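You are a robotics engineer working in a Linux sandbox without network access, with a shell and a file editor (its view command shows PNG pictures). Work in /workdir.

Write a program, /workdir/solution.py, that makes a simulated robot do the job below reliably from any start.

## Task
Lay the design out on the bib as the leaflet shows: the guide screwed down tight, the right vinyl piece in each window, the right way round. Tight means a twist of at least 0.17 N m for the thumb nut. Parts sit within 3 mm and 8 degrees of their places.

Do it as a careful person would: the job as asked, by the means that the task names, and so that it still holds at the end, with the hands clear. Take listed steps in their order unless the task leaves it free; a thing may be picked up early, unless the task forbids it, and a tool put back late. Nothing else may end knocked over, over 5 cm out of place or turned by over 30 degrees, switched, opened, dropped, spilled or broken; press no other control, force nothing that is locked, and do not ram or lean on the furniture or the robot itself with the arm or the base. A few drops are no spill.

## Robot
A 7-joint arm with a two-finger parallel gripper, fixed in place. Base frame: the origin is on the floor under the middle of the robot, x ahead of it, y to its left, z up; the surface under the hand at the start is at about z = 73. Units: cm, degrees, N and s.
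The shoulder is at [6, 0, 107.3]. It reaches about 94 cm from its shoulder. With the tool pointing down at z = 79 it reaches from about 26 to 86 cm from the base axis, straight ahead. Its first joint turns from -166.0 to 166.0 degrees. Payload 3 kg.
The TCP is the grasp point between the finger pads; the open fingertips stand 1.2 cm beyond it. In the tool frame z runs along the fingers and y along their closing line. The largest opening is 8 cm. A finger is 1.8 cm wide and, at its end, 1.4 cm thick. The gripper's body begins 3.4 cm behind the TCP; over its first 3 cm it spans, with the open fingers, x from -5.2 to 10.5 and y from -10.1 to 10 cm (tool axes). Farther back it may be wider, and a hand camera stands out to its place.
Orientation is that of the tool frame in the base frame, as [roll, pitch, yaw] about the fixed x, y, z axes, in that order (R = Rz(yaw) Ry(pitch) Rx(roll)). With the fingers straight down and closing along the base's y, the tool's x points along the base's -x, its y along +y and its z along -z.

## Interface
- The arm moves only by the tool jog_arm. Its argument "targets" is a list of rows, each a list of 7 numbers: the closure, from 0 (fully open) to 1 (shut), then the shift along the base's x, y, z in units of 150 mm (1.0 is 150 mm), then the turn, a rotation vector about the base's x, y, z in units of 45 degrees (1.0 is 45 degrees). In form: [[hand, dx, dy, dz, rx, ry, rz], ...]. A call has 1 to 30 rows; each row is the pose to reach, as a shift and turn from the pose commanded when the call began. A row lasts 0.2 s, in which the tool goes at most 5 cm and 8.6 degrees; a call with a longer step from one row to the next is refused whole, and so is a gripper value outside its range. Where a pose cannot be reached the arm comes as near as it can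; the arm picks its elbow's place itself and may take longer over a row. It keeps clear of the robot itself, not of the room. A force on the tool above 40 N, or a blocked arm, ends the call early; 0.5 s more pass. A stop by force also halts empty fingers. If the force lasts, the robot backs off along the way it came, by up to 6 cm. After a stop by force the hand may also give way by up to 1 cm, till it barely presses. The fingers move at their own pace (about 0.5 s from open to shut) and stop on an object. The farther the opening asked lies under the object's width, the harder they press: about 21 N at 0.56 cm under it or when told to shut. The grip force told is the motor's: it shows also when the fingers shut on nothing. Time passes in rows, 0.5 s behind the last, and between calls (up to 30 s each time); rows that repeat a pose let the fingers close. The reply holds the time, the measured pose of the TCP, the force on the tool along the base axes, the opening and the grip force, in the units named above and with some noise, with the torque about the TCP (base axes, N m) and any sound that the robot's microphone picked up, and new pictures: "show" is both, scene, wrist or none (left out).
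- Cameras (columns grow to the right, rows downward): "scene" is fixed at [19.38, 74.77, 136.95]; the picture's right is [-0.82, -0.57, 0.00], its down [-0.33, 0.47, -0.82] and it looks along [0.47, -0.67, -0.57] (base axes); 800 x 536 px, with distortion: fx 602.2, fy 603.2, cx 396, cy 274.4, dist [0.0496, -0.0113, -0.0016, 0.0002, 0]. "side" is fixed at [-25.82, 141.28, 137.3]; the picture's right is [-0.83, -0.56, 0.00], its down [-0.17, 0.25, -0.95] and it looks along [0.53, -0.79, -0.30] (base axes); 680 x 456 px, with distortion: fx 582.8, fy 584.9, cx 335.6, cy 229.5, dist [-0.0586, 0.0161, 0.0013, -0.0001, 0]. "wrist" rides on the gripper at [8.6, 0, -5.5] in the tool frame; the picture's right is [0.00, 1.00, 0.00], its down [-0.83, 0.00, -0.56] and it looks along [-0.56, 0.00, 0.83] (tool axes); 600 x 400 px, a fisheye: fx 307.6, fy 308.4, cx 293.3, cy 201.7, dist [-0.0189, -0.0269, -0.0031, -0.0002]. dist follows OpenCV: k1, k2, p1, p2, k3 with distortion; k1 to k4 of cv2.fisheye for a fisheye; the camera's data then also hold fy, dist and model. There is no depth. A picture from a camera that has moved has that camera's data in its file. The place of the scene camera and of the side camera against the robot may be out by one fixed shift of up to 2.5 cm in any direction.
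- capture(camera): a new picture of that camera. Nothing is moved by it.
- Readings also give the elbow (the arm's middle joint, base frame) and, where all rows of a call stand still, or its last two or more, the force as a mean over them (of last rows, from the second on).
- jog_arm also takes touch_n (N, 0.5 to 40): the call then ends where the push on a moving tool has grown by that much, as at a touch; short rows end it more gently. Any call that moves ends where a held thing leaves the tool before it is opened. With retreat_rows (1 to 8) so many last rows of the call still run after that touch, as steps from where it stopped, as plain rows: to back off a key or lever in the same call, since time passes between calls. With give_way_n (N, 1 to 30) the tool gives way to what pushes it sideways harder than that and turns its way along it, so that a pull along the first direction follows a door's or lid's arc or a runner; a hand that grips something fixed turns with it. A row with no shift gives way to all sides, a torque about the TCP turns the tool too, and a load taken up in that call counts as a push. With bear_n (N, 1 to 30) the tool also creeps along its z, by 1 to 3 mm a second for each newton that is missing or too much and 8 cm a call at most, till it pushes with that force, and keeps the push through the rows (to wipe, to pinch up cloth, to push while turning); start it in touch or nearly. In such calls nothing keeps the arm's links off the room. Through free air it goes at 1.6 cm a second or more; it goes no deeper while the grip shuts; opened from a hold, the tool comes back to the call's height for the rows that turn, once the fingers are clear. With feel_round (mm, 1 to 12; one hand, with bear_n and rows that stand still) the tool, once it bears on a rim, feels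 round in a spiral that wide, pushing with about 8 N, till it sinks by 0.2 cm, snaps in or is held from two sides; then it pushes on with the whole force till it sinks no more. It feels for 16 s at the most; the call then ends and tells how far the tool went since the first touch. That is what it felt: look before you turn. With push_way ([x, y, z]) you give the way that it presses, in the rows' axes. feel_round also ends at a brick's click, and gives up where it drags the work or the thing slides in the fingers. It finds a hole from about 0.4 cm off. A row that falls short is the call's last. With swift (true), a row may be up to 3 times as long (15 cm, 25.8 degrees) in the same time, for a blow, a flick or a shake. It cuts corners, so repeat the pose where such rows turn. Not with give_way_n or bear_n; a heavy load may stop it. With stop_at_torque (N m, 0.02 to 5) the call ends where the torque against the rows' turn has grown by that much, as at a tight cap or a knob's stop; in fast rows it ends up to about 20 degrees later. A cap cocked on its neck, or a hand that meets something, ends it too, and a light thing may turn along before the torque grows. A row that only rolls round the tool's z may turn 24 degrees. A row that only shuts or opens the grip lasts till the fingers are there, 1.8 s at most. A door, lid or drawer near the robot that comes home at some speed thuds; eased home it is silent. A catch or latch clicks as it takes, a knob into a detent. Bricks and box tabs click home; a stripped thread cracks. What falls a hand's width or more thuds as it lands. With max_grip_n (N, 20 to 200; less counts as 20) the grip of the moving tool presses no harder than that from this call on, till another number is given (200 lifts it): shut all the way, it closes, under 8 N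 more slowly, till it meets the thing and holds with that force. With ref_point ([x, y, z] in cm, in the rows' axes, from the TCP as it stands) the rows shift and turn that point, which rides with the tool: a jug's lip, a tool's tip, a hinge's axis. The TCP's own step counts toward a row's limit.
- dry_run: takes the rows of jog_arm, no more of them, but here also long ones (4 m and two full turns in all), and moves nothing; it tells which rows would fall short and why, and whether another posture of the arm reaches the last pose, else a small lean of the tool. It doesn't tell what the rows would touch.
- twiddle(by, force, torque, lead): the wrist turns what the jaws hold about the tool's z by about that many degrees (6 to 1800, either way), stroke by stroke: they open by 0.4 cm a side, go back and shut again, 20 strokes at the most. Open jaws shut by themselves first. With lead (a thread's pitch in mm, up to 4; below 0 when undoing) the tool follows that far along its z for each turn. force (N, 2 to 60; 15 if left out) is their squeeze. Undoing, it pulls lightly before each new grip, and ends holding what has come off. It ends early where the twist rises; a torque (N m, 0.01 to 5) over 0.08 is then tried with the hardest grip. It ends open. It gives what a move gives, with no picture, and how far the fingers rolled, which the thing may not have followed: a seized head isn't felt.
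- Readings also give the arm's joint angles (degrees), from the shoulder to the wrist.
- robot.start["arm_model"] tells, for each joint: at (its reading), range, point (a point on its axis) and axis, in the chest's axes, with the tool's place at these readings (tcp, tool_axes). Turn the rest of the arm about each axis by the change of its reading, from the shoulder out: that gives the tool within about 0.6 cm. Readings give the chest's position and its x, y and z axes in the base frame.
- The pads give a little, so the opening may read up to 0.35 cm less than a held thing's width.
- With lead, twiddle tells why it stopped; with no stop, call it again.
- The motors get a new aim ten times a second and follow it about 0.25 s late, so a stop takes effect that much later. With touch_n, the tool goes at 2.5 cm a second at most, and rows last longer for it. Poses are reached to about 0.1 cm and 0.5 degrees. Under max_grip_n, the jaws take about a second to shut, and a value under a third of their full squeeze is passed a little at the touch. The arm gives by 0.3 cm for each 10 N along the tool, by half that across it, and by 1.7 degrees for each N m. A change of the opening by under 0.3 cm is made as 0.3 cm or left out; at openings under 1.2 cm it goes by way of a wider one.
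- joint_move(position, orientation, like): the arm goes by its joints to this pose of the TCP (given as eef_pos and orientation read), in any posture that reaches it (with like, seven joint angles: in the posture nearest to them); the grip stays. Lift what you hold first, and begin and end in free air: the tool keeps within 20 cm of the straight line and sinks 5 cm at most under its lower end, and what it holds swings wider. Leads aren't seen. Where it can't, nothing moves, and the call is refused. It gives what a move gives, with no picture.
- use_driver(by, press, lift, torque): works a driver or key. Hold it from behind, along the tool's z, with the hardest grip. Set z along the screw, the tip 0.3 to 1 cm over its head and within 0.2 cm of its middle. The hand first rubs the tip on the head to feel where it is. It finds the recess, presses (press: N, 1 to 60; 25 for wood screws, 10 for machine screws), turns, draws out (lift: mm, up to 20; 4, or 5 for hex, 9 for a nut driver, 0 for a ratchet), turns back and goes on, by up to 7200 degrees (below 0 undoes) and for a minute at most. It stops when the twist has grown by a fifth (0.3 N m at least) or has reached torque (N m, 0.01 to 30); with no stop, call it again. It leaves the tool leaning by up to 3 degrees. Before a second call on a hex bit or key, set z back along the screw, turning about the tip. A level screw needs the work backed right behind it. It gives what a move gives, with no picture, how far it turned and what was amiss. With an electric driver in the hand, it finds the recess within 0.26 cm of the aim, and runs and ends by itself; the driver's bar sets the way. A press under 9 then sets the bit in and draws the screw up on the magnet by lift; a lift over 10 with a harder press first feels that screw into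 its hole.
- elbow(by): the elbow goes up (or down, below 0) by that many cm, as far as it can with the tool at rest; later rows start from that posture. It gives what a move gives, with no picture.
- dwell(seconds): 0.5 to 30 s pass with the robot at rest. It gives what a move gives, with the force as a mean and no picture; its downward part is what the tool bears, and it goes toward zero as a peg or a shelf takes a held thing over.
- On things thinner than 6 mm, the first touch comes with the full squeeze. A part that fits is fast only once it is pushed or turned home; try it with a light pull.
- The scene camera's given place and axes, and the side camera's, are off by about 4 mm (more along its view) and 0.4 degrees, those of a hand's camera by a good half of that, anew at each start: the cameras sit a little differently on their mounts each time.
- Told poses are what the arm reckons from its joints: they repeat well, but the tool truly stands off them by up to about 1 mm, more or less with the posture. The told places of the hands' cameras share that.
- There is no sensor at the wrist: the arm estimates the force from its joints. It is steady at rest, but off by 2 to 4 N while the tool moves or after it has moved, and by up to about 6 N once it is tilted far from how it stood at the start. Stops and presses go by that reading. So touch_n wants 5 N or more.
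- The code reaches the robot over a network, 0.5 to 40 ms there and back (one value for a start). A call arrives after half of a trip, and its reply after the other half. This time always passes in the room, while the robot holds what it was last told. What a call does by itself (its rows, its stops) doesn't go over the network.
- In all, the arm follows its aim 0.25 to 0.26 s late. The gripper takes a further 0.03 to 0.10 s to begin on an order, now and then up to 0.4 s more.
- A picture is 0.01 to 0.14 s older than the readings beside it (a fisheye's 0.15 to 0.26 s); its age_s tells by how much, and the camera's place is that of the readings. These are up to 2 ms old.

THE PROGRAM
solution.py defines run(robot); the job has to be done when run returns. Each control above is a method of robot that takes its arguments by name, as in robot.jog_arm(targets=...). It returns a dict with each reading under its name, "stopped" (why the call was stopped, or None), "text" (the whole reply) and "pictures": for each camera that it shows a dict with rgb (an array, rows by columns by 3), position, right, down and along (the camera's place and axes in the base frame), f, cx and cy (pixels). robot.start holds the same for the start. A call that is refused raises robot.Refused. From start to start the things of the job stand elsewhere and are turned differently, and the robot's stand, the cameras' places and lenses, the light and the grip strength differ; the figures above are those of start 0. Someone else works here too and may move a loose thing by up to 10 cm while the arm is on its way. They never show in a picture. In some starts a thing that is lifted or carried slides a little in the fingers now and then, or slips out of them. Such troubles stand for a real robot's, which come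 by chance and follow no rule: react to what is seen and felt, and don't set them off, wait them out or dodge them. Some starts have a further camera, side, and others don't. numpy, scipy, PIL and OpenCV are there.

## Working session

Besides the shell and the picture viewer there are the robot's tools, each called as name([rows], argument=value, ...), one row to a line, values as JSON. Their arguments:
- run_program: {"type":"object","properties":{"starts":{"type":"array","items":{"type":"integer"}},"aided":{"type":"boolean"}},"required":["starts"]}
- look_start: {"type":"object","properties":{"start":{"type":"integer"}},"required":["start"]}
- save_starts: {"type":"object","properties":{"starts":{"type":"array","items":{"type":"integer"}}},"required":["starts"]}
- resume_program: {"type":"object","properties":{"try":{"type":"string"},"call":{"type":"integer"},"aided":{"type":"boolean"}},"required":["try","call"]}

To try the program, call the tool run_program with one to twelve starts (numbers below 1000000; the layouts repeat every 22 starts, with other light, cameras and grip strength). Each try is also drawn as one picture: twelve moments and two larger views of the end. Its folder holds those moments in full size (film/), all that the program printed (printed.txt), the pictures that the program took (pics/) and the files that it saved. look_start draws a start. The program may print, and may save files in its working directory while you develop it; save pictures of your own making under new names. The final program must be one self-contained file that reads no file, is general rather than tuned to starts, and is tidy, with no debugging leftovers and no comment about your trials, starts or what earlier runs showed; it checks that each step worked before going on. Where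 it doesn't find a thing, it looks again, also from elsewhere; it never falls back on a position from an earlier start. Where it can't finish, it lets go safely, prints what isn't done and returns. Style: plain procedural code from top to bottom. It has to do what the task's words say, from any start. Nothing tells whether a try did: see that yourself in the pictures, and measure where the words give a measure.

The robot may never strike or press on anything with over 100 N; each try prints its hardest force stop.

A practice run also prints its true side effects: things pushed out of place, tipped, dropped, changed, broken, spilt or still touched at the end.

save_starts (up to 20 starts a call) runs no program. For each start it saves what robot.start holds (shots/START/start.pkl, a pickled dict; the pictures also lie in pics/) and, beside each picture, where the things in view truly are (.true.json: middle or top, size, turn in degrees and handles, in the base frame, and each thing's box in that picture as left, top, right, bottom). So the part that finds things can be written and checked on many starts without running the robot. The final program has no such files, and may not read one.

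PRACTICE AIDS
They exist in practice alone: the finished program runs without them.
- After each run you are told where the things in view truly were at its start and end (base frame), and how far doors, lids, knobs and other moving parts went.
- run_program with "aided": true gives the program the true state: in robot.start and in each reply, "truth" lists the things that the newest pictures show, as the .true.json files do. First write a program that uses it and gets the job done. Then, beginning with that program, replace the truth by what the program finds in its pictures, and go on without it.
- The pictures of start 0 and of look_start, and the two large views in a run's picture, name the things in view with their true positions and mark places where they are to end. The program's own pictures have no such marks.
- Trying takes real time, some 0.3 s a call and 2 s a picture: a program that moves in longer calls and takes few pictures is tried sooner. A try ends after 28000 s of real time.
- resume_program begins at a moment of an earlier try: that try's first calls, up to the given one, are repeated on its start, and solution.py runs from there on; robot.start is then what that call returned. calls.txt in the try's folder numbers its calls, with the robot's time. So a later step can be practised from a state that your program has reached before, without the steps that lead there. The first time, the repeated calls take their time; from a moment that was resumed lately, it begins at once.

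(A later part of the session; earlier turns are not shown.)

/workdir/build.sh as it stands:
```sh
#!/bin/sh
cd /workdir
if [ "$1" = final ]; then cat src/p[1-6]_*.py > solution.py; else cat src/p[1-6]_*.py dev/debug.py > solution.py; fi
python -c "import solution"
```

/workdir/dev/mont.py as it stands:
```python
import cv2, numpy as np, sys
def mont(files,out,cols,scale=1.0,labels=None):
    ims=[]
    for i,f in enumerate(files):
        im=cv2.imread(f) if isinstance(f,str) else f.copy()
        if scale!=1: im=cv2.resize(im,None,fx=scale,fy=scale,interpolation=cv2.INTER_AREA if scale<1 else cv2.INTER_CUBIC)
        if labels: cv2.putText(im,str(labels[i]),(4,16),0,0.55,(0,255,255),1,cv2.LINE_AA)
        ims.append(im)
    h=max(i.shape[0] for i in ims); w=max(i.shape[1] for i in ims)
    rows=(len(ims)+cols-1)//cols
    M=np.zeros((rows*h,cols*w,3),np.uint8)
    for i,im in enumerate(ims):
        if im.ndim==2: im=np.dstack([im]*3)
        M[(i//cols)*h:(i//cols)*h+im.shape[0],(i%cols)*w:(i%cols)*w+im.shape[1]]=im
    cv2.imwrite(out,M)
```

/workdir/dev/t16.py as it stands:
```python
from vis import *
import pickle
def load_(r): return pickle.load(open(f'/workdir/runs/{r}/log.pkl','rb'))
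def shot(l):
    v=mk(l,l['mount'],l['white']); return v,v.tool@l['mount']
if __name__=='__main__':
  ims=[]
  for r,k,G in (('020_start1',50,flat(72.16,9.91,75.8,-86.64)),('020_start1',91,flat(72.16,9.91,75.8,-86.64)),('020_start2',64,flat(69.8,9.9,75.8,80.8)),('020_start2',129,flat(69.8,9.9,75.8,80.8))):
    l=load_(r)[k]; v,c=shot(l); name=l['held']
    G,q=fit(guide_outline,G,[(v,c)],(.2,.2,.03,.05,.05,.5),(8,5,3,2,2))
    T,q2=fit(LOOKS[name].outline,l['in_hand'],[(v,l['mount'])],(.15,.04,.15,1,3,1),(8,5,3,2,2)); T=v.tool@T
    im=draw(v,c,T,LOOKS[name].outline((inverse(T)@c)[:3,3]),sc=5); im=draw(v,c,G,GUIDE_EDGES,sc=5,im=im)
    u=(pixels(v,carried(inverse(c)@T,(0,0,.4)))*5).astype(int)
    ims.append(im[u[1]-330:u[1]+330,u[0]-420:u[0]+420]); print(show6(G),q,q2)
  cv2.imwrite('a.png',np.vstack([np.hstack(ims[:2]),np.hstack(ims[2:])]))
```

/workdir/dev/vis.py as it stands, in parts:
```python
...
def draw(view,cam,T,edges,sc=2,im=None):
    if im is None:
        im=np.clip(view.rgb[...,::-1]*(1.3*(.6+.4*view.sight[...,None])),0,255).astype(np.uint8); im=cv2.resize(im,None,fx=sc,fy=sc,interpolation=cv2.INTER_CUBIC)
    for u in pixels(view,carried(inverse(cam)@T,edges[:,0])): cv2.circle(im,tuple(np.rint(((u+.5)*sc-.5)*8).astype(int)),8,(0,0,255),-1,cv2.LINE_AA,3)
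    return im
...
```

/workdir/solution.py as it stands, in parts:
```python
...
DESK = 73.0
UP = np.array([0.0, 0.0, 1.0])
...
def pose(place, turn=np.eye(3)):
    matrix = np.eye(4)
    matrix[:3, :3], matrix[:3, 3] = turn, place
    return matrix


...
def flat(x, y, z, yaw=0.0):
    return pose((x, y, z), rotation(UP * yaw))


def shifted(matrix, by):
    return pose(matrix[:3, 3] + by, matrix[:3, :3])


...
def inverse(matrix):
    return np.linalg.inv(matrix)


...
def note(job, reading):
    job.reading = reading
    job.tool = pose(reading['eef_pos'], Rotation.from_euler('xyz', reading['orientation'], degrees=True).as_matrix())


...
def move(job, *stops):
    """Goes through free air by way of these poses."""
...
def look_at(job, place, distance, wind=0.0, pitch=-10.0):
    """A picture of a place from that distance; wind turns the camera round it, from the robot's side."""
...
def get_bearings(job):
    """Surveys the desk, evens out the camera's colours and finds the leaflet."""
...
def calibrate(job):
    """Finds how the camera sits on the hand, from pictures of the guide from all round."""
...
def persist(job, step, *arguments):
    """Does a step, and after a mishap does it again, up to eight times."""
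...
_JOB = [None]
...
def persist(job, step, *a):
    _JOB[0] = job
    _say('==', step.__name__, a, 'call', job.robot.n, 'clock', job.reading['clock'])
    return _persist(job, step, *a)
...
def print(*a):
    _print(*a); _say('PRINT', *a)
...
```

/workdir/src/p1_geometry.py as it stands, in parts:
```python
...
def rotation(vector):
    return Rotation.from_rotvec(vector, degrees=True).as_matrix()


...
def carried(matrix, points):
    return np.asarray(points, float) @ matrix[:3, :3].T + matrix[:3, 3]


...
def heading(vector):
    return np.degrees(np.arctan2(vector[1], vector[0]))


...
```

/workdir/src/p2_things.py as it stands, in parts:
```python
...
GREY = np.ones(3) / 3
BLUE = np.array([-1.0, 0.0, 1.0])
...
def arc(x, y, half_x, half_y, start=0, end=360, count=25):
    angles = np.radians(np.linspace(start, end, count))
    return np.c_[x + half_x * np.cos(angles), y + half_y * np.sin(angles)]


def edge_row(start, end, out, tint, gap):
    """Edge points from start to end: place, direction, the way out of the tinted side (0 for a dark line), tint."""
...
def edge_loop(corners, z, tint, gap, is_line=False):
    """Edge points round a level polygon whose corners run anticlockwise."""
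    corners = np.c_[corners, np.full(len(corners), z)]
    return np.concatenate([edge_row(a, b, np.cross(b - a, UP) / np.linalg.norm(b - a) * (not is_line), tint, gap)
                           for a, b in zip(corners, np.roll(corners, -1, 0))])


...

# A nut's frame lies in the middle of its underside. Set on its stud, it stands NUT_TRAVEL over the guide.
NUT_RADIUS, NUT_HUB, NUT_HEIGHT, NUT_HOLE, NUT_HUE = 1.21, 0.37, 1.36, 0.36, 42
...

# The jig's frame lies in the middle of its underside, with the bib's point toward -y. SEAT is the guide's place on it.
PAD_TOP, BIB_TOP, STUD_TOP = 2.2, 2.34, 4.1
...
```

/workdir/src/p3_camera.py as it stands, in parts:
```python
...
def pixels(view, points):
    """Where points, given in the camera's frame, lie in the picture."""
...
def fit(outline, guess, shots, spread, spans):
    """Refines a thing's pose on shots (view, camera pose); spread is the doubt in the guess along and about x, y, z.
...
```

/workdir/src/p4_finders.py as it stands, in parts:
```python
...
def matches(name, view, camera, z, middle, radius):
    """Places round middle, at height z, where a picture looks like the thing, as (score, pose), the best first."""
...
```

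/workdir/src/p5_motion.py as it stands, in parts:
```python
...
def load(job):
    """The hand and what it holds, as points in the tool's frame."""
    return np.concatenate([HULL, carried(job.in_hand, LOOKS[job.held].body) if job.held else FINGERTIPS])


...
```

View /workdir/dev/a.png

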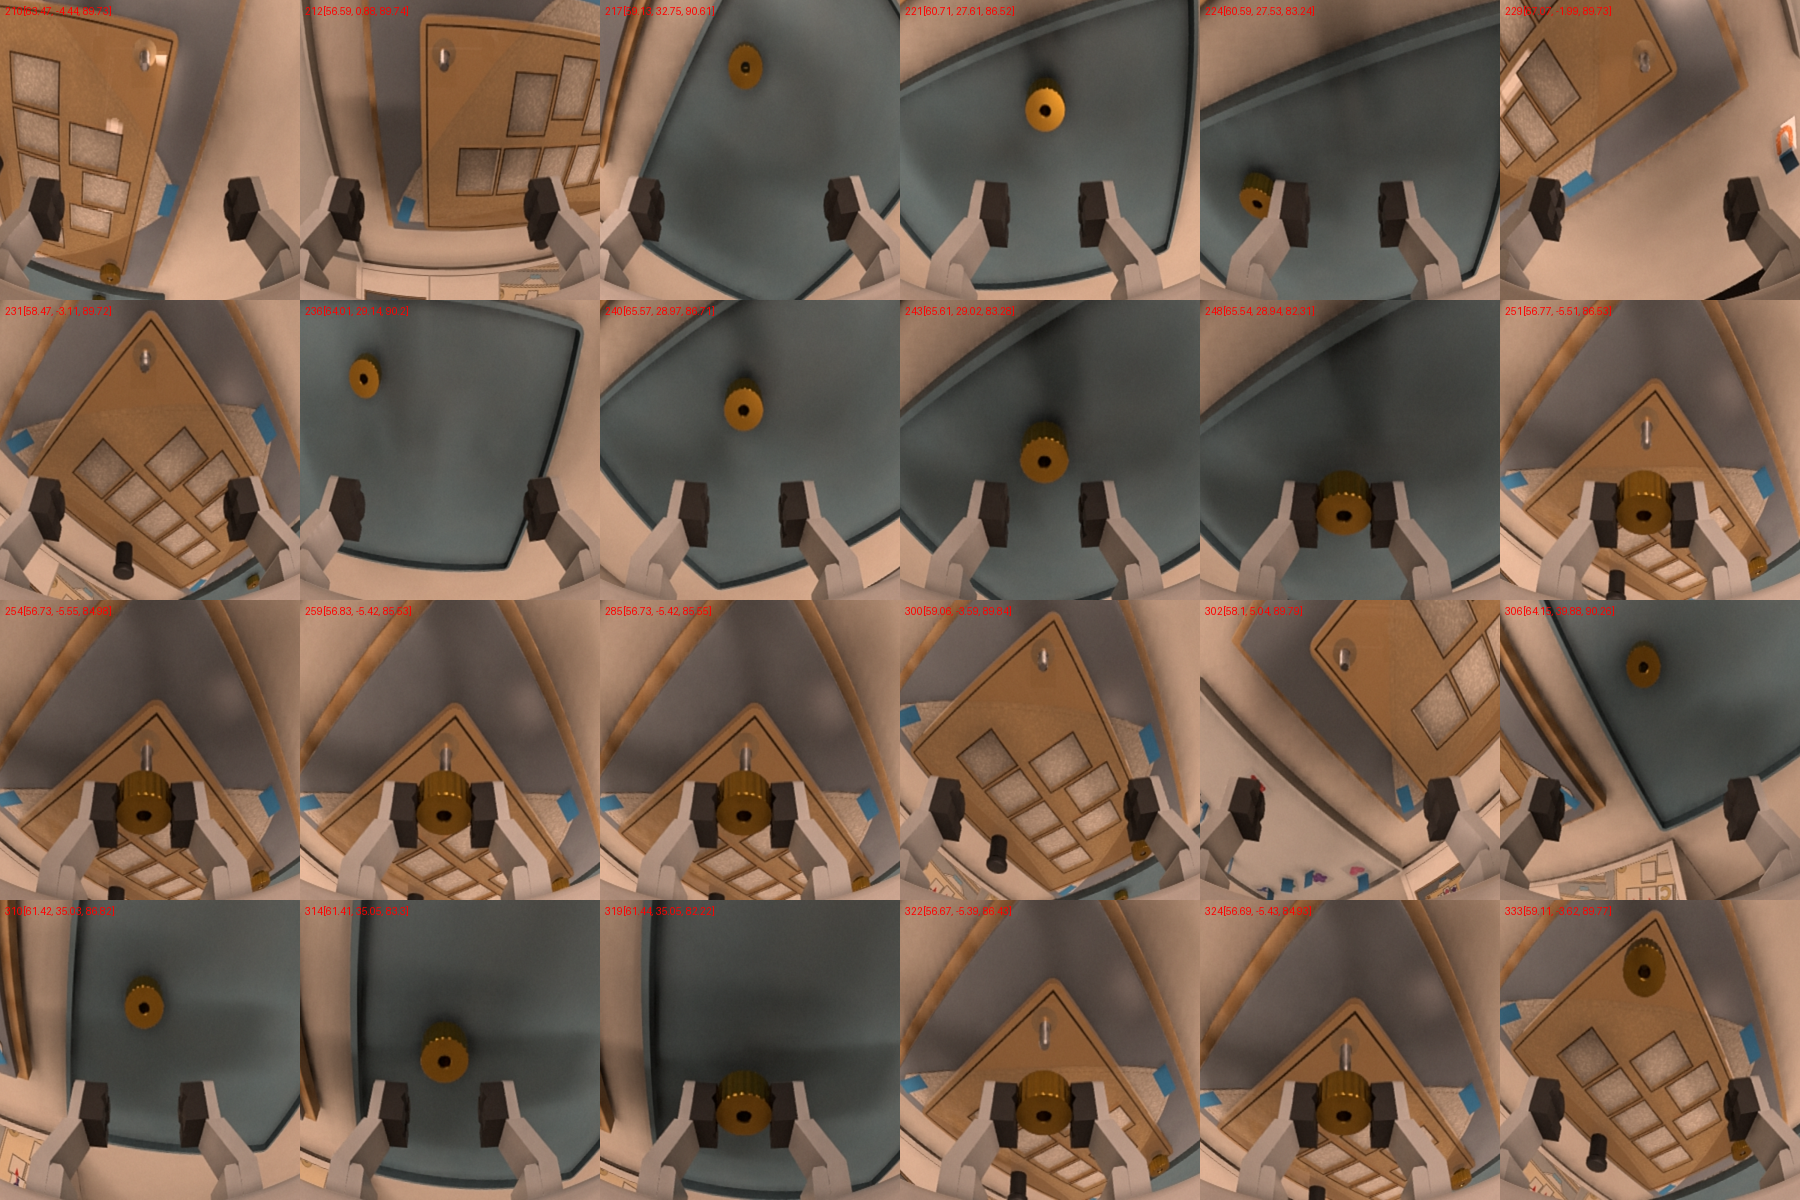

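```bash
cd /workdir && awk '{ if ($1>=203 && $1<=286) printf "%s %s %.1f | ", $1, substr($4,1,3), $2-p; p=$2 }' runs/043_start2208/calls.txt; echo; for k in 248 251 254 259 264 269 275 280 285 319 322 324; do echo $k $(cut -c1-170 runs/043_start2208/pics/${k}_wrist.json); done
```

```text
203 jog 1.5 | 204 cap 0.1 | 205 jog 2.0 | 206 jog 3.9 | 207 jog 1.9 | 208 jog 1.6 | 209 cap 0.0 | 210 jog 1.8 | 211 jog 4.3 | 212 cap 0.0 | 213 jog 3.4 | 214 cap 0.0 | 215 jog 2.0 | 216 jog 2.1 | 217 jog 2.3 | 218 jog 1.6 | 219 cap 0.0 | 220 jog 1.6 | 221 jog 2.1 | 222 jog 2.4 | 223 jog 1.5 | 224 cap 0.1 | 225 jog 1.7 | 226 jog 2.1 | 227 jog 2.4 | 228 jog 1.5 | 229 cap 0.0 | 230 jog 1.6 | 231 jog 2.0 | 232 jog 2.3 | 233 jog 1.6 | 234 cap 0.0 | 235 jog 1.6 | 236 jog 1.9 | 237 jog 2.3 | 238 jog 1.6 | 239 cap 0.0 | 240 jog 1.6 | 241 jog 2.1 | 242 jog 2.3 | 243 jog 1.6 | 244 cap 0.0 | 245 jog 1.6 | 246 jog 1.5 | 247 jog 2.4 | 248 jog 1.5 | 249 jog 4.3 | 250 jog 1.8 | 251 jog 4.1 | 252 jog 1.7 | 253 jog 4.8 | 254 jog 1.7 | 255 jog 1.7 | 256 jog 3.4 | 257 jog 1.5 | 258 cap 0.0 | 259 jog 4.4 | 260 cap 0.0 | 261 jog 1.9 | 262 jog 1.5 | 263 jog 3.5 | 264 cap 0.1 | 265 jog 2.4 | 266 jog 3.0 | 267 jog 1.5 | 268 cap 0.0 | 269 jog 1.6 | 270 jog 1.6 | 271 cap 0.0 | 272 jog 2.0 | 273 jog 4.1 | 274 jog 1.7 | 275 jog 1.6 | 276 cap 0.0 | 277 jog 1.8 | 278 jog 4.3 | 279 cap 0.1 | 280 jog 3.3 | 281 cap 0.1 | 282 jog 1.5 | 283 jog 2.2 | 284 jog 1.7 | 285 jog 4.8 | 286 jog 1.7 | 
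248 {"position": [65.54, 28.94, 82.31], "right": [-0.8708, 0.4916, -0.0045], "down": [0.4039, 0.7208, 0.5633], "along": [0.2801, 0.4887, -0.8263], "f": 307.6, "cx": 293.3, "c
251 {"position": [56.77, -5.51, 86.53], "right": [-0.7628, 0.6467, -0.0059], "down": [0.534, 0.635, 0.5582], "along": [0.3646, 0.4227, -0.8297], "f": 307.6, "cx": 293.3, "cy"
254 {"position": [56.73, -5.55, 84.98], "right": [-0.7628, 0.6467, -0.0061], "down": [0.5339, 0.6351, 0.5583], "along": [0.3649, 0.4226, -0.8297], "f": 307.6, "cx": 293.3, "c
259 {"position": [56.83, -5.42, 85.53], "right": [-0.7641, 0.645, -0.0064], "down": [0.5476, 0.654, 0.522], "along": [0.3409, 0.3954, -0.8529], "f": 307.6, "cx": 293.3, "cy":
264 {"position": [56.95, -5.44, 85.61], "right": [-0.7605, 0.6493, 0.0028], "down": [0.5561, 0.6491, 0.5189], "along": [0.3351, 0.3962, -0.8548], "f": 307.6, "cx": 293.3, "cy
269 {"position": [56.87, -5.41, 85.6], "right": [-0.7664, 0.6424, -0.0041], "down": [0.5492, 0.6585, 0.5147], "along": [0.3334, 0.3921, -0.8574], "f": 307.6, "cx": 293.3, "cy
275 {"position": [56.72, -5.41, 85.56], "right": [-0.7602, 0.6497, -0.0044], "down": [0.553, 0.6505, 0.5206], "along": [0.3411, 0.3933, -0.8538], "f": 307.6, "cx": 293.3, "cy
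280 {"position": [56.84, -5.43, 85.48], "right": [-0.7658, 0.6431, -0.0045], "down": [0.5472, 0.6553, 0.5208], "along": [0.3378, 0.3963, -0.8537], "f": 307.6, "cx": 293.3, "c
285 {"position": [56.73, -5.42, 85.55], "right": [-0.76, 0.6499, -0.0046], "down": [0.553, 0.6503, 0.5208], "along": [0.3416, 0.3933, -0.8536], "f": 307.6, "cx": 293.3, "cy":
319 {"position": [61.44, 35.05, 82.22], "right": [-0.1755, 0.9845, 0.0026], "down": [0.8133, 0.1435, 0.5638], "along": [0.5547, 0.101, -0.8259], "f": 307.6, "cx": 293.3, "cy"
322 {"position": [56.67, -5.39, 86.43], "right": [-0.7522, 0.6589, 0.0025], "down": [0.5477, 0.6232, 0.5582], "along": [0.3663, 0.4212, -0.8298], "f": 307.6, "cx": 293.3, "cy
324 {"position": [56.69, -5.43, 84.93], "right": [-0.7565, 0.6539, -0.0005], "down": [0.5406, 0.6258, 0.5623], "along": [0.368, 0.4251, -0.8269], "f": 307.6, "cx": 293.3, "cy
```

```bash
cd /workdir && cat > dev/y1.py <<'E'


def make_job(robot):
    job = SimpleNamespace(robot=robot, closure=1 - robot.start['grip_width'] / 8, held=None, gripped=None, in_hand=None, source=None,
                          leaflet=None, jig=None, guide=None, attempt=0, surveys=0,
                          last_seen={}, emptied=[], blocked=[], finished=[], laid=set())
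    note(job, robot.start)
    picture = robot.capture(camera='wrist')['pictures']['wrist']
    job.aim = job.tool
    job.mount = inverse(job.tool) @ pose(picture['position'], Rotation.from_matrix(
        np.transpose([picture['right'], picture['down'], picture['along']])).as_matrix())
    _JOB[0] = job
    return job
def nuts(job):
    return [t for t in job.robot.capture(camera='scene').get('truth') or [] if 'nut' in t['name']]
def _run(robot):
    job = make_job(robot)
    move(job, shifted(job.aim, UP * 10))
    get_bearings(job); calibrate(job)
    for t in nuts(job): print(t)
    t = max(nuts(job), key=lambda t: t['tilt'])
    place = np.array(t['centre'])
    for d, w, p in ((18, 0, -10), (18, 60, -5), (18, -60, -5), (18, 150, -10), (14, 0, 0), (14, 90, 0), (11, 0, 0), (11, 90, 0), (11, 180, 0), (11, -90, 0), (15, 0, -26)):
        try: look_at(job, place, d, w, p)
        except Trouble as e: print(e)
E
./build.sh && cat dev/y1.py >> solution.py && sed -n 118,126p runs/043_start2201/calls.txt
```

```text
118 227.7 s jog_arm
119 227.7 s capture
120 229.0 s jog_arm
121 230.5 s jog_arm
122 232.4 s jog_arm
123 236.8 s jog_arm
124 238.3 s jog_arm
125 238.4 s capture
126 242.7 s jog_arm
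```

resume_program(try="runs/043_start2201", call=122, aided=true)

```text
start 2201: the program crashed; ended at 341 s after 61 calls; force stops 0; side effects: none; picture: runs/045_start2201/film.png
truly, at the start (base frame, cm): pressing jig middle [70.9, 9.8, 75.0], turned -87.0 degrees; vinyl letter middle [42.1, -11.8, 74.0], turned -77.0 degrees; vinyl letter middle [49.7, -10.4, 74.0], turned -177.0 degrees; vinyl heart motif middle [67.4, -13.6, 74.5], turned 103.0 degrees; vinyl letter middle [75.7, -13.4, 74.5], turned 13.0 degrees; vinyl letter middle [75.2, -33.1, 74.5], turned -45.0 degrees; vinyl diamond motif middle [83.2, -29.7, 74.5], turned -148.0 degrees; vinyl letter middle [72.0, -21.5, 74.5], turned 155.0 degrees; vinyl flower motif middle [78.2, -19.9, 74.5], turned 47.0 degrees; placement guide middle [69.7, 46.4, 75.0], turned 178.0 degrees; thumb nut middle [61.0, 32.8, 74.2], turned 138.0 degrees; thumb nut middle [74.2, 33.9, 74.2], turned 88.0 degrees; guide tray middle [69.6, 43.3, 73.6], turned -92.0 degrees
truly, at the end (base frame, cm): pressing jig middle [70.9, 9.8, 75.0], turned -87.0 degrees; vinyl letter middle [42.1, -11.8, 74.0], turned -77.0 degrees; vinyl letter middle [49.7, -10.4, 74.0], turned -177.0 degrees; vinyl heart motif middle [67.4, -13.6, 74.5], turned 103.0 degrees; vinyl letter middle [75.7, -13.4, 74.5], turned 13.0 degrees; vinyl letter middle [75.2, -33.1, 74.5], turned -45.0 degrees; vinyl diamond motif middle [83.2, -29.7, 74.5], turned -148.0 degrees; vinyl letter middle [72.0, -21.5, 74.5], turned 155.0 degrees; vinyl flower motif middle [78.2, -19.9, 74.5], turned 47.0 degrees; placement guide middle [72.3, 9.8, 76.9], turned -87.0 degrees; thumb nut middle [61.0, 32.8, 74.2], turned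 138.0 degrees; thumb nut middle [75.8, 33.8, 74.8], turned 84.0 degrees; bib design leaflet middle [96.5, 9.5, 86.3], turned -90.0 degrees; transfer tray middle [70.0, -23.0, 73.6], turned -90.0 degrees; vinyl star motif middle [59.2, -23.0, 74.5], turned -98.0 degrees; guide tray middle [69.6, 43.3, 73.6], turned -92.0 degrees
Traceback (most recent call last):
  File "solution.py", line 1224, in run
    _run(_Spy(robot))
    ~~~~^^^^^^^^^^^^^
  File "solution.py", line 1246, in _run
    get_bearings(job); calibrate(job)
                       ~~~~~~~~~^^^^^
  File "solution.py", line 957, in calibrate
    raise Trouble('the guide is no longer where it was')
<run_path>.Trouble: the guide is no longer where it was
```

```bash
cd /workdir && python - <<'E'
s=open('dev/y1.py').read()
s=s.replace("get_bearings(job); calibrate(job)","get_bearings(job); job.jig = flat(70.9, 9.8, DESK, -87); persist(job, calibrate)")
open('dev/y1.py','w').write(s)
E
./build.sh && cat dev/y1.py >> solution.py
```

```text
(no output)
```

resume_program(try="runs/043_start2201", call=122, aided=true)

```text
start 2201: the program ran to its end; ended at 412 s after 93 calls; force stops 0; side effects: none; picture: runs/046_start2201/film.png
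truly, at the start (base frame, cm): pressing jig middle [70.9, 9.8, 75.0], turned -87.0 degrees; vinyl letter middle [42.1, -11.8, 74.0], turned -77.0 degrees; vinyl letter middle [49.7, -10.4, 74.0], turned -177.0 degrees; vinyl heart motif middle [67.4, -13.6, 74.5], turned 103.0 degrees; vinyl letter middle [75.7, -13.4, 74.5], turned 13.0 degrees; vinyl letter middle [75.2, -33.1, 74.5], turned -45.0 degrees; vinyl diamond motif middle [83.2, -29.7, 74.5], turned -148.0 degrees; vinyl letter middle [72.0, -21.5, 74.5], turned 155.0 degrees; vinyl flower motif middle [78.2, -19.9, 74.5], turned 47.0 degrees; placement guide middle [69.7, 46.4, 75.0], turned 178.0 degrees; thumb nut middle [61.0, 32.8, 74.2], turned 138.0 degrees; thumb nut middle [74.2, 33.9, 74.2], turned 88.0 degrees; guide tray middle [69.6, 43.3, 73.6], turned -92.0 degrees
truly, at the end (base frame, cm): pressing jig middle [70.9, 9.8, 75.0], turned -87.0 degrees; vinyl letter middle [42.1, -11.8, 74.0], turned -77.0 degrees; vinyl letter middle [49.7, -10.4, 74.0], turned -177.0 degrees; vinyl heart motif middle [67.4, -13.6, 74.5], turned 103.0 degrees; vinyl letter middle [75.7, -13.4, 74.5], turned 13.0 degrees; vinyl letter middle [75.2, -33.1, 74.5], turned -45.0 degrees; vinyl diamond motif middle [83.2, -29.7, 74.5], turned -148.0 degrees; vinyl letter middle [72.0, -21.5, 74.5], turned 155.0 degrees; vinyl flower motif middle [78.2, -19.9, 74.5], turned 47.0 degrees; placement guide middle [72.3, 9.8, 76.9], turned -87.0 degrees; thumb nut middle [61.0, 32.8, 74.2], turned 138.0 degrees; thumb nut middle [75.8, 33.8, 74.8], turned 84.0 degrees; guide tray middle [69.6, 43.3, 73.6], turned -92.0 degrees; bib design leaflet middle [96.5, 9.5, 86.3], turned -90.0 degrees
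{'name': 'thumb nut', 'centre': [61.0, 32.8, 74.2], 'size': [2.5, 2.5, 1.4], 'yaw': 138.0, 'tilt': 0, 'foot_top_z': [73.5, 74.9]}
{'name': 'thumb nut', 'centre': [75.8, 33.8, 74.8], 'size': [2.5, 2.5, 1.4], 'yaw': 84.0, 'tilt': 90, 'foot_top_z': [73.5, 76.0]}
```

```bash
cd /workdir && grep -l take_anew runs/*/trace.txt; ls shots | tr '\n' ' '; python - <<'E'
import pickle,glob,numpy as np
seen={}
for f in sorted(glob.glob('runs/03[34]_*/log.pkl')+glob.glob('runs/041_*/log.pkl')):
    s=int(f.split('start')[1].split('/')[0])%22
    if s in seen: continue
    L=pickle.load(open(f,'rb'))
    T={}
    for e in L[:8]:
        for t in e['truth'] or []: T[(t['name'],tuple(t['centre']))]=t
    if not T: continue
    seen[s]=1
    print(s,[(t['name'][:7],t['centre'][:2],t['yaw']) if 'jig' in t['name'] or 'tray' in t['name'] else t['centre'][:2] for t in T.values() if t['centre'][2]<74.1 or 'jig' in t['name']])
E
```

```text
runs/033_start115/trace.txt
0 1 10 11 12 13 14 15 16 17 18 19 2 20 21 22 23 3 4 44 5 6 7 8 9 0 [('pressin', [67.9, 3.4], -91.0), [42.0, -12.1], ('transfe', [70.0, -28.0], -90.0), ('guide t', [69.4, 37.8], -89.0)]
1 [('pressin', [70.9, 9.8], -87.0), [42.1, -11.8], [49.7, -10.4], ('transfe', [70.0, -23.0], -90.0), ('guide t', [69.6, 43.3], -92.0)]
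4 [('pressin', [64.4, 17.9], -7.0), ('transfe', [70.0, -13.0], -90.0), ('guide t', [70.0, 52.0], -90.0)]
5 [('pressin', [62.5, 0.4], -160.0), [41.0, -34.7], [51.5, -34.6], ('transfe', [70.0, -33.0], -90.0), ('guide t', [71.1, 36.5], -91.0)]
6 [('pressin', [64.3, 10.9], -3.0), [54.6, -6.3], [42.9, -8.9], ('transfe', [70.0, -23.0], -90.0), ('guide t', [68.5, 41.1], -90.0)]
7 [('pressin', [60.5, 7.0], -162.0), [45.9, -21.6], [64.1, 26.9], ('transfe', [70.0, -23.0], -90.0), ('guide t', [68.0, 43.7], -93.0)]
8 [('pressin', [66.9, 11.2], -91.0), [37.6, -18.6], [47.5, -7.1], ('transfe', [70.0, -23.0], -90.0), ('guide t', [69.1, 44.3], -94.0)]
12 [('pressin', [61.8, 0.2], -172.0), [49.3, -33.4], ('transfe', [70.0, -33.0], -90.0), ('guide t', [70.0, 32.0], -90.0)]
13 [('pressin', [65.9, 5.5], 171.0), [43.3, -27.4], ('transfe', [70.0, -28.0], -90.0), ('guide t', [71.2, 39.7], -91.0)]
18 [('pressin', [59.4, -2.4], -179.0), [48.9, -27.9], ('transfe', [70.0, -33.0], -90.0), ('guide t', [69.1, 32.4], -92.0)]
2 [('pressin', [71.3, 9.7], 81.0), [53.6, -7.8], ('transfe', [70.0, -23.0], -90.0), ('guide t', [68.8, 44.1], -87.0)]
11 [('pressin', [71.0, 13.4], -90.0), [44.9, -8.4], ('transfe', [70.0, -18.0], -90.0), ('guide t', [68.8, 47.3], -92.0)]
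14 [('pressin', [58.7, 0.3], -12.0), [49.6, -20.8], [49.2, -32.2], [56.0, 22.1], ('transfe', [70.0, -28.0], -90.0), ('guide t', [69.2, 39.5], -93.0)]
16 [('pressin', [66.9, 14.4], -98.0), [47.7, -17.6], ('transfe', [70.0, -18.0], -90.0), ('guide t', [71.8, 49.9], -89.0)]
17 [('pressin', [67.3, 7.9], -177.0), [48.9, -15.6], ('transfe', [70.0, -23.0], -90.0), ('guide t', [70.0, 42.0], -90.0)]
19 [('pressin', [67.9, 4.1], -93.0), [48.8, -29.3], ('transfe', [70.0, -28.0], -90.0), ('guide t', [69.1, 38.4], -91.0)]
20 [('pressin', [73.5, 0.5], -89.0), [40.2, -25.7], ('transfe', [70.0, -33.0], -90.0), ('guide t', [69.0, 33.5], -89.0)]
21 [('pressin', [67.2, 16.6], -5.0), [38.0, -15.1], [55.1, 36.8], ('transfe', [70.0, -13.0], -90.0), ('guide t', [70.0, 52.0], -90.0)]
3 [('pressin', [71.9, 4.3], -91.0), [48.3, -15.7], ('transfe', [70.0, -28.0], -90.0), ('guide t', [68.2, 36.6], -91.0)]
9 [('pressin', [61.0, 3.1], -171.0), [49.0, -28.3], [62.4, 22.3], ('transfe', [70.0, -28.0], -90.0), ('guide t', [72.8, 41.4], -92.0)]
10 [('pressin', [68.1, 11.1], -88.0), [50.1, -12.5], [40.4, -14.2], ('transfe', [70.0, -23.0], -90.0), ('guide t', [69.1, 44.2], -92.0)]
```

```bash
cd /workdir && cat dev/pics.py; sed -n 1,40p dev/t32.py; grep -c '^#' runs/046_start2201/trace.txt; grep '^#' runs/046_start2201/trace.txt | tail -12 | cut -c1-150
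```

```text
import sys,pickle,cv2,numpy as np
sys.path.insert(0,'/workdir/dev')
from mont import mont
L=pickle.load(open(f'/workdir/runs/{sys.argv[1]}/log.pkl','rb'))
ks=[int(a) for a in sys.argv[2:]]
mont([L[k]['pic']['rgb'][...,::-1] for k in ks],'/workdir/dev/a.png',min(3,len(ks)),1 if len(ks)>2 else 1.5,[f"{k} {L[k]['tag']}" for k in ks])
from t16 import *
for r in sorted(glob.glob('/workdir/runs/03[234]_*')):
    r=r.split('/')[-1]; L=load_(r)
    f=[l['read']['finger_force'] for l in L if l['held']=='nut']; w=[l['read']['grip_width'] for l in L if l['held']=='nut']
    ys=[]
    for l in L:
        if 'find_stud' in l['tag'] and l['truth']:
            ys.append([t['yaw'] for t in l['truth'] if 'nut' in t['name'] and t['centre'][2]>76])
    print(r[-3:],round(np.mean(f),1),round(np.mean(w),2),ys[1::2])
28
#16 call 59 _run>calibrate>look_at [  68.23    8.8    89.36 -179.9   -21.9    13.4 ] w 8.0 q3 23.5
#17 call 64 _run>look_at [  74.62   33.25   85.11 -179.9   -10.   -153.9 ] w 8.0 q3 -4.1
#18 call 67 _run>look_at [ 75.88  35.42  85.28 179.7   -5.   -94.1 ] w 8.0 q3 2.7
#19 call 69 _run>look_at [ 77.24  32.93  85.26 179.7   -5.1  146.1 ] w 8.0 q3 -9.3
#20 call 73 _run>look_at [ 73.29  33.89  85.14 179.8  -10.    -4.  ] w 8.0 q3 17.0
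#21 call 76 _run>look_at [  77.85   34.82   81.81  179.9     0.1  -154.3 ] w 8.0 q3 -3.2
#22 call 78 _run>look_at [ 74.7   36.    81.84 179.9    0.   -64.3 ] w 8.0 q3 8.7
#23 call 81 _run>look_at [  77.73   34.74   79.09  179.7     0.   -154.  ] w 8.0 q3 -3.9
#24 call 83 _run>look_at [ 74.13  37.13  79.04 179.8   -0.1  -64.3 ] w 8.0 q3 9.7
#25 call 85 _run>look_at [  72.42   32.     79.09 -180.     -0.2    25.7 ] w 8.0 q3 23.3
#26 call 90 _run>look_at [ 77.54  30.44  79.12 179.7   -0.2  115.9 ] w 8.0 q3 -20.3
#27 call 93 _run>look_at [  68.88   30.43   80.97  179.9   -25.9  -154.3 ] w 8.0 q3 -5.9
```

```bash
cd /workdir && python - <<'E'
s=open('src/p2_things.py').read()
a=s.index("# A nut's frame lies in the middle of its underside.")
b=s.index("# The jig's frame lies")
s=s[:a]+'''# A nut's frame lies under the middle of its hub. Set on its stud, it stands NUT_TRAVEL over the guide.
NUT_RADIUS, NUT_HEIGHT, NUT_HOLE, NUT_HUE = 1.21, 1.36, 0.36, 42
HUB_RADIUS, HUB_HEIGHT = 0.6, 0.37
NUT_TRAVEL, NUT_OPENING = 0.63, 3.6
# The ways a nut can lie, against an upright one in its place: on its hub, upside down, and on its rim.
NUT_LIES = [np.eye(4), pose(UP * NUT_HEIGHT, rotation((180, 0, 0))),
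            *(flat(0, 0, 0, yaw) @ pose((0, 0.8, NUT_RADIUS), rotation((90, 0, 0))) for yaw in range(0, 360, 30))]


def drum_outline(radius, low, high, eye):
    """Edge points of a brass cylinder round the z axis as seen from eye: its outline and the rim of the end in sight."""
    near, far = (arc(0, 0, radius, radius, way - 80, way + 80, round(14 * radius))
                 for way in (heading(eye), heading(-eye)))
    rows = []
    for z, faces_eye in ((low, eye[2] < low), (high, eye[2] > high)):
        rims = ((near, GREY), (far, -BLUE)) if faces_eye else ((near, -BLUE),)
        rows += [edge_loop(rim, z, tint, 9)[:-1] for rim, tint in rims]
    if np.hypot(*eye[:2]) > abs(eye[2]):
        for x, y in arc(0, 0, radius, radius, heading(eye) - 90, heading(eye) + 90, 2):
            rows.append(edge_row((x, y, low), (x, y, high), (x, y, 0), -BLUE, 0.17))
    return np.concatenate(rows)


def nut_outline(eye):
    rows = [drum_outline(NUT_RADIUS, HUB_HEIGHT, NUT_HEIGHT, eye)]
    if eye[2] < 0.2 * np.linalg.norm(eye):
        rows.append(drum_outline(HUB_RADIUS, 0, HUB_HEIGHT, eye))
    if abs(eye[2]) > 0.3 * np.linalg.norm(eye):
        rows.append(edge_loop(arc(0, 0, NUT_HOLE, NUT_HOLE, 0, 340, 18), NUT_HEIGHT * (eye[2] > 0), -GREY, 1))
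    return np.concatenate(rows)


'''+s[b:]
open('src/p2_things.py','w').write(s)
E
./build.sh final; sed -n 1,30p dev/t16.py; cat dev/mont.py
```

```text
from vis import *
import pickle
def load_(r): return pickle.load(open(f'/workdir/runs/{r}/log.pkl','rb'))
def shot(l):
    v=mk(l,l['mount'],l['white']); return v,v.tool@l['mount']
if __name__=='__main__':
  ims=[]
  for r,k,G in (('020_start1',50,flat(72.16,9.91,75.8,-86.64)),('020_start1',91,flat(72.16,9.91,75.8,-86.64)),('020_start2',64,flat(69.8,9.9,75.8,80.8)),('020_start2',129,flat(69.8,9.9,75.8,80.8))):
    l=load_(r)[k]; v,c=shot(l); name=l['held']
    G,q=fit(guide_outline,G,[(v,c)],(.2,.2,.03,.05,.05,.5),(8,5,3,2,2))
    T,q2=fit(LOOKS[name].outline,l['in_hand'],[(v,l['mount'])],(.15,.04,.15,1,3,1),(8,5,3,2,2)); T=v.tool@T
    im=draw(v,c,T,LOOKS[name].outline((inverse(T)@c)[:3,3]),sc=5); im=draw(v,c,G,GUIDE_EDGES,sc=5,im=im)
    u=(pixels(v,carried(inverse(c)@T,(0,0,.4)))*5).astype(int)
    ims.append(im[u[1]-330:u[1]+330,u[0]-420:u[0]+420]); print(show6(G),q,q2)
  cv2.imwrite('a.png',np.vstack([np.hstack(ims[:2]),np.hstack(ims[2:])]))
import cv2, numpy as np, sys
def mont(files,out,cols,scale=1.0,labels=None):
    ims=[]
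    for i,f in enumerate(files):
        im=cv2.imread(f) if isinstance(f,str) else f.copy()
        if scale!=1: im=cv2.resize(im,None,fx=scale,fy=scale,interpolation=cv2.INTER_AREA if scale<1 else cv2.INTER_CUBIC)
        if labels: cv2.putText(im,str(labels[i]),(4,16),0,0.55,(0,255,255),1,cv2.LINE_AA)
        ims.append(im)
    h=max(i.shape[0] for i in ims); w=max(i.shape[1] for i in ims)
    rows=(len(ims)+cols-1)//cols
    M=np.zeros((rows*h,cols*w,3),np.uint8)
    for i,im in enumerate(ims):
        if im.ndim==2: im=np.dstack([im]*3)
        M[(i//cols)*h:(i//cols)*h+im.shape[0],(i%cols)*w:(i%cols)*w+im.shape[1]]=im
    cv2.imwrite(out,M)
```

```bash
cd /workdir && cat dev/vis.py | head -30; sed -i 's/    if np.hypot(\*eye\[:2\]) > abs(eye\[2\]):/    if abs(eye[2]) < 0.4 * np.linalg.norm(eye):/' src/p2_things.py && ./build.sh final && cat > dev/t50.py <<'E'
from t16 import *
import sys,time
def lies(guess,shots):
    return [fit(nut_outline, guess @ lie, shots, (0.7,0.7,0.7,2,2,15), (12,8,5,3,2,2)) for lie in NUT_LIES]
def analyse(l,near=None):
    v,c=shot(l)
    out=[]
    for t in l['truth']:
        if 'nut' not in t['name'] or t['centre'][2]>75.2: continue
        if np.linalg.norm(np.array(t['centre'])-c[:3,3])>24: continue
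        m=matches('nut',v,c,DESK+.3,np.array(t['centre']),2.5)
        if not m: out.append((t,None,None)); continue
        out.append((t,m[0],lies(m[0][1],[(v,c)])))
    return v,c,out
if __name__=='__main__':
    L=load_(sys.argv[1]); ims=[]
    for k in range(int(sys.argv[2]),int(sys.argv[3])):
        v,c,out=analyse(L[k])
        for t,m,tr in out:
            if m is None: print(k,t['tilt'],'no match'); continue
            q=np.array([x[1] for x in tr]); T=tr[q.argmax()][0]
            print(k,t['tilt'],'score %.2f'%m[0],q.round(2),'centre',(carried(T,(0,0,.68))-t['centre']).round(2),'axis',T[:3,2].round(2))
            if t['tilt']>10:
                im=draw(v,c,T,nut_outline((inverse(T)@c)[:3,3]),sc=5)
                u=(pixels(v,carried(inverse(c)@T,(0,0,.7)))*5).astype(int)
                ims.append(im[max(0,u[1]-200):u[1]+200,max(0,u[0]-225):u[0]+225])
    from mont import mont
    if ims: mont(ims,'/workdir/dev/a.png',4)
E
cd dev && python t50.py 046_start2201 17 28
```

```text
import sys,glob
sys.path.insert(0,'/workdir/dev')
from data import *
for f in sorted(glob.glob('/workdir/src/p[1-4]_*.py')): exec(compile(open(f).read(),f,'exec'))
np.set_printoptions(suppress=True,linewidth=180,precision=3)
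a_=np.radians(34.2)
M0=pose([8.56,0,-5.56],np.array([[0,1,0],[-np.cos(a_),0,-np.sin(a_)],[-np.sin(a_),0,np.cos(a_)]]).T)
def toolof(l): r=l['read'];return pose(r['eef_pos'],Rotation.from_euler('xyz',r['orientation'],degrees=True).as_matrix())
def mk(l,mount=M0,white=np.ones(3,np.float32)): return make_view(l['pic'],toolof(l),l['read']['grip_width'],mount,white)
def tp(t): return flat(*t['centre'][:2],t['foot_top_z'][0],t['yaw'])
def draw(view,cam,T,edges,sc=2,im=None):
    if im is None:
        im=np.clip(view.rgb[...,::-1]*(1.3*(.6+.4*view.sight[...,None])),0,255).astype(np.uint8); im=cv2.resize(im,None,fx=sc,fy=sc,interpolation=cv2.INTER_CUBIC)
    for u in pixels(view,carried(inverse(cam)@T,edges[:,0])): cv2.circle(im,tuple(np.rint(((u+.5)*sc-.5)*8).astype(int)),8,(0,0,255),-1,cv2.LINE_AA,3)
    return im
def show6(T): return np.r_[T[:3,3],Rotation.from_matrix(T[:3,:3]).as_euler('xyz',degrees=True)].round(2)
17 0 no match
17 90 score 0.59 [0.49 0.43 0.35 0.42 0.77 0.71 0.33 0.35 0.47 0.48 0.47 0.73 0.4  0.45] centre [-0.04  0.    0.12] axis [ 0.99 -0.13  0.01]
18 0 score 0.67 [0.98 0.61 0.41 0.39 0.64 0.64 0.39 0.39 0.24 0.33 0.35 0.35 0.38 0.26] centre [-0.04  0.   -0.06] axis [ 0.01 -0.01  1.  ]
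18 90 score 0.41 [0.5  0.49 0.39 0.32 0.85 0.85 0.32 0.44 0.49 0.3  0.82 0.85 0.36 0.39] centre [ 0.43  0.01 -0.05] axis [-0.99  0.1  -0.02]
19 0 no match
19 90 score 0.55 [0.5  0.47 0.37 0.38 0.87 0.84 0.37 0.38 0.52 0.35 0.5  0.82 0.38 0.38] centre [-0.02  0.07  0.17] axis [ 0.99 -0.12  0.02]
20 90 score 0.40 [0.49 0.39 0.49 0.4  0.89 0.89 0.5  0.48 0.46 0.36 0.47 0.53 0.52 0.46] centre [ 0.04 -0.   -0.03] axis [ 1.  -0.1  0. ]
21 0 no match
21 90 score 0.63 [0.52 0.45 0.45 0.38 0.74 0.72 0.35 0.32 0.32 0.4  0.3  0.65 0.41 0.42] centre [ 0.12  0.04 -0.13] axis [ 1.   -0.07 -0.03]
22 0 score 0.63 [0.92 0.68 0.37 0.4  0.49 0.51 0.47 0.42 0.41 0.5  0.33 0.46 0.4  0.42] centre [-0.01 -0.01  0.03] axis [ 0.01 -0.01  1.  ]
22 90 score 0.34 [0.4  0.49 0.39 0.51 0.46 0.48 0.41 0.38 0.5  0.42 0.42 0.6  0.36 0.44] centre [ 0.19  0.02 -0.  ] axis [-0.99  0.02  0.16]
23 0 no match
23 90 score 0.71 [0.48 0.41 0.46 0.35 0.45 0.62 0.34 0.47 0.53 0.38 0.47 0.67 0.35 0.4 ] centre [ 0.25 -0.07  0.18] axis [-1.    0.09  0.01]
24 0 score 0.57 [0.95 0.68 0.46 0.36 0.45 0.48 0.47 0.45 0.38 0.41 0.41 0.4  0.37 0.4 ] centre [ 0.04 -0.04  0.05] axis [ 0.01 -0.01  1.  ]
24 90 score 0.42 [0.42 0.52 0.56 0.34 0.48 0.48 0.39 0.38 0.59 0.37 0.35 0.51 0.37 0.49] centre [-0.21  0.39 -1.67] axis [0.11 0.99 0.05]
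25 0 score 0.53 [0.97 0.73 0.36 0.41 0.52 0.45 0.51 0.44 0.48 0.43 0.41 0.37 0.37 0.38] centre [ 0.08 -0.05  0.05] axis [0.01 0.   1.  ]
25 90 score 0.43 [0.44 0.42 0.41 0.36 0.86 0.86 0.57 0.48 0.46 0.33 0.35 0.72 0.36 0.35] centre [ 0.05 -0.03  0.03] axis [ 1.   -0.1   0.01]
26 0 no match
26 90 score 0.57 [0.46 0.44 0.39 0.39 0.35 0.79 0.34 0.33 0.36 0.35 0.53 0.69 0.3  0.31] centre [-0.04  0.11  0.2 ] axis [ 0.99 -0.11  0.  ]
27 0 score 0.64 [0.77 0.48 0.23 0.23 0.24 0.32 0.27 0.25 0.32 0.32 0.31 0.29 0.21 0.33] centre [ 0.02 -0.02  0.09] axis [ 0.02 -0.02  1.  ]
27 90 score 0.74 [0.46 0.56 0.5  0.47 0.44 0.75 0.45 0.46 0.45 0.42 0.48 0.88 0.88 0.54] centre [ 0.4  -0.02 -0.02] axis [-1.   0.1 -0. ]
```

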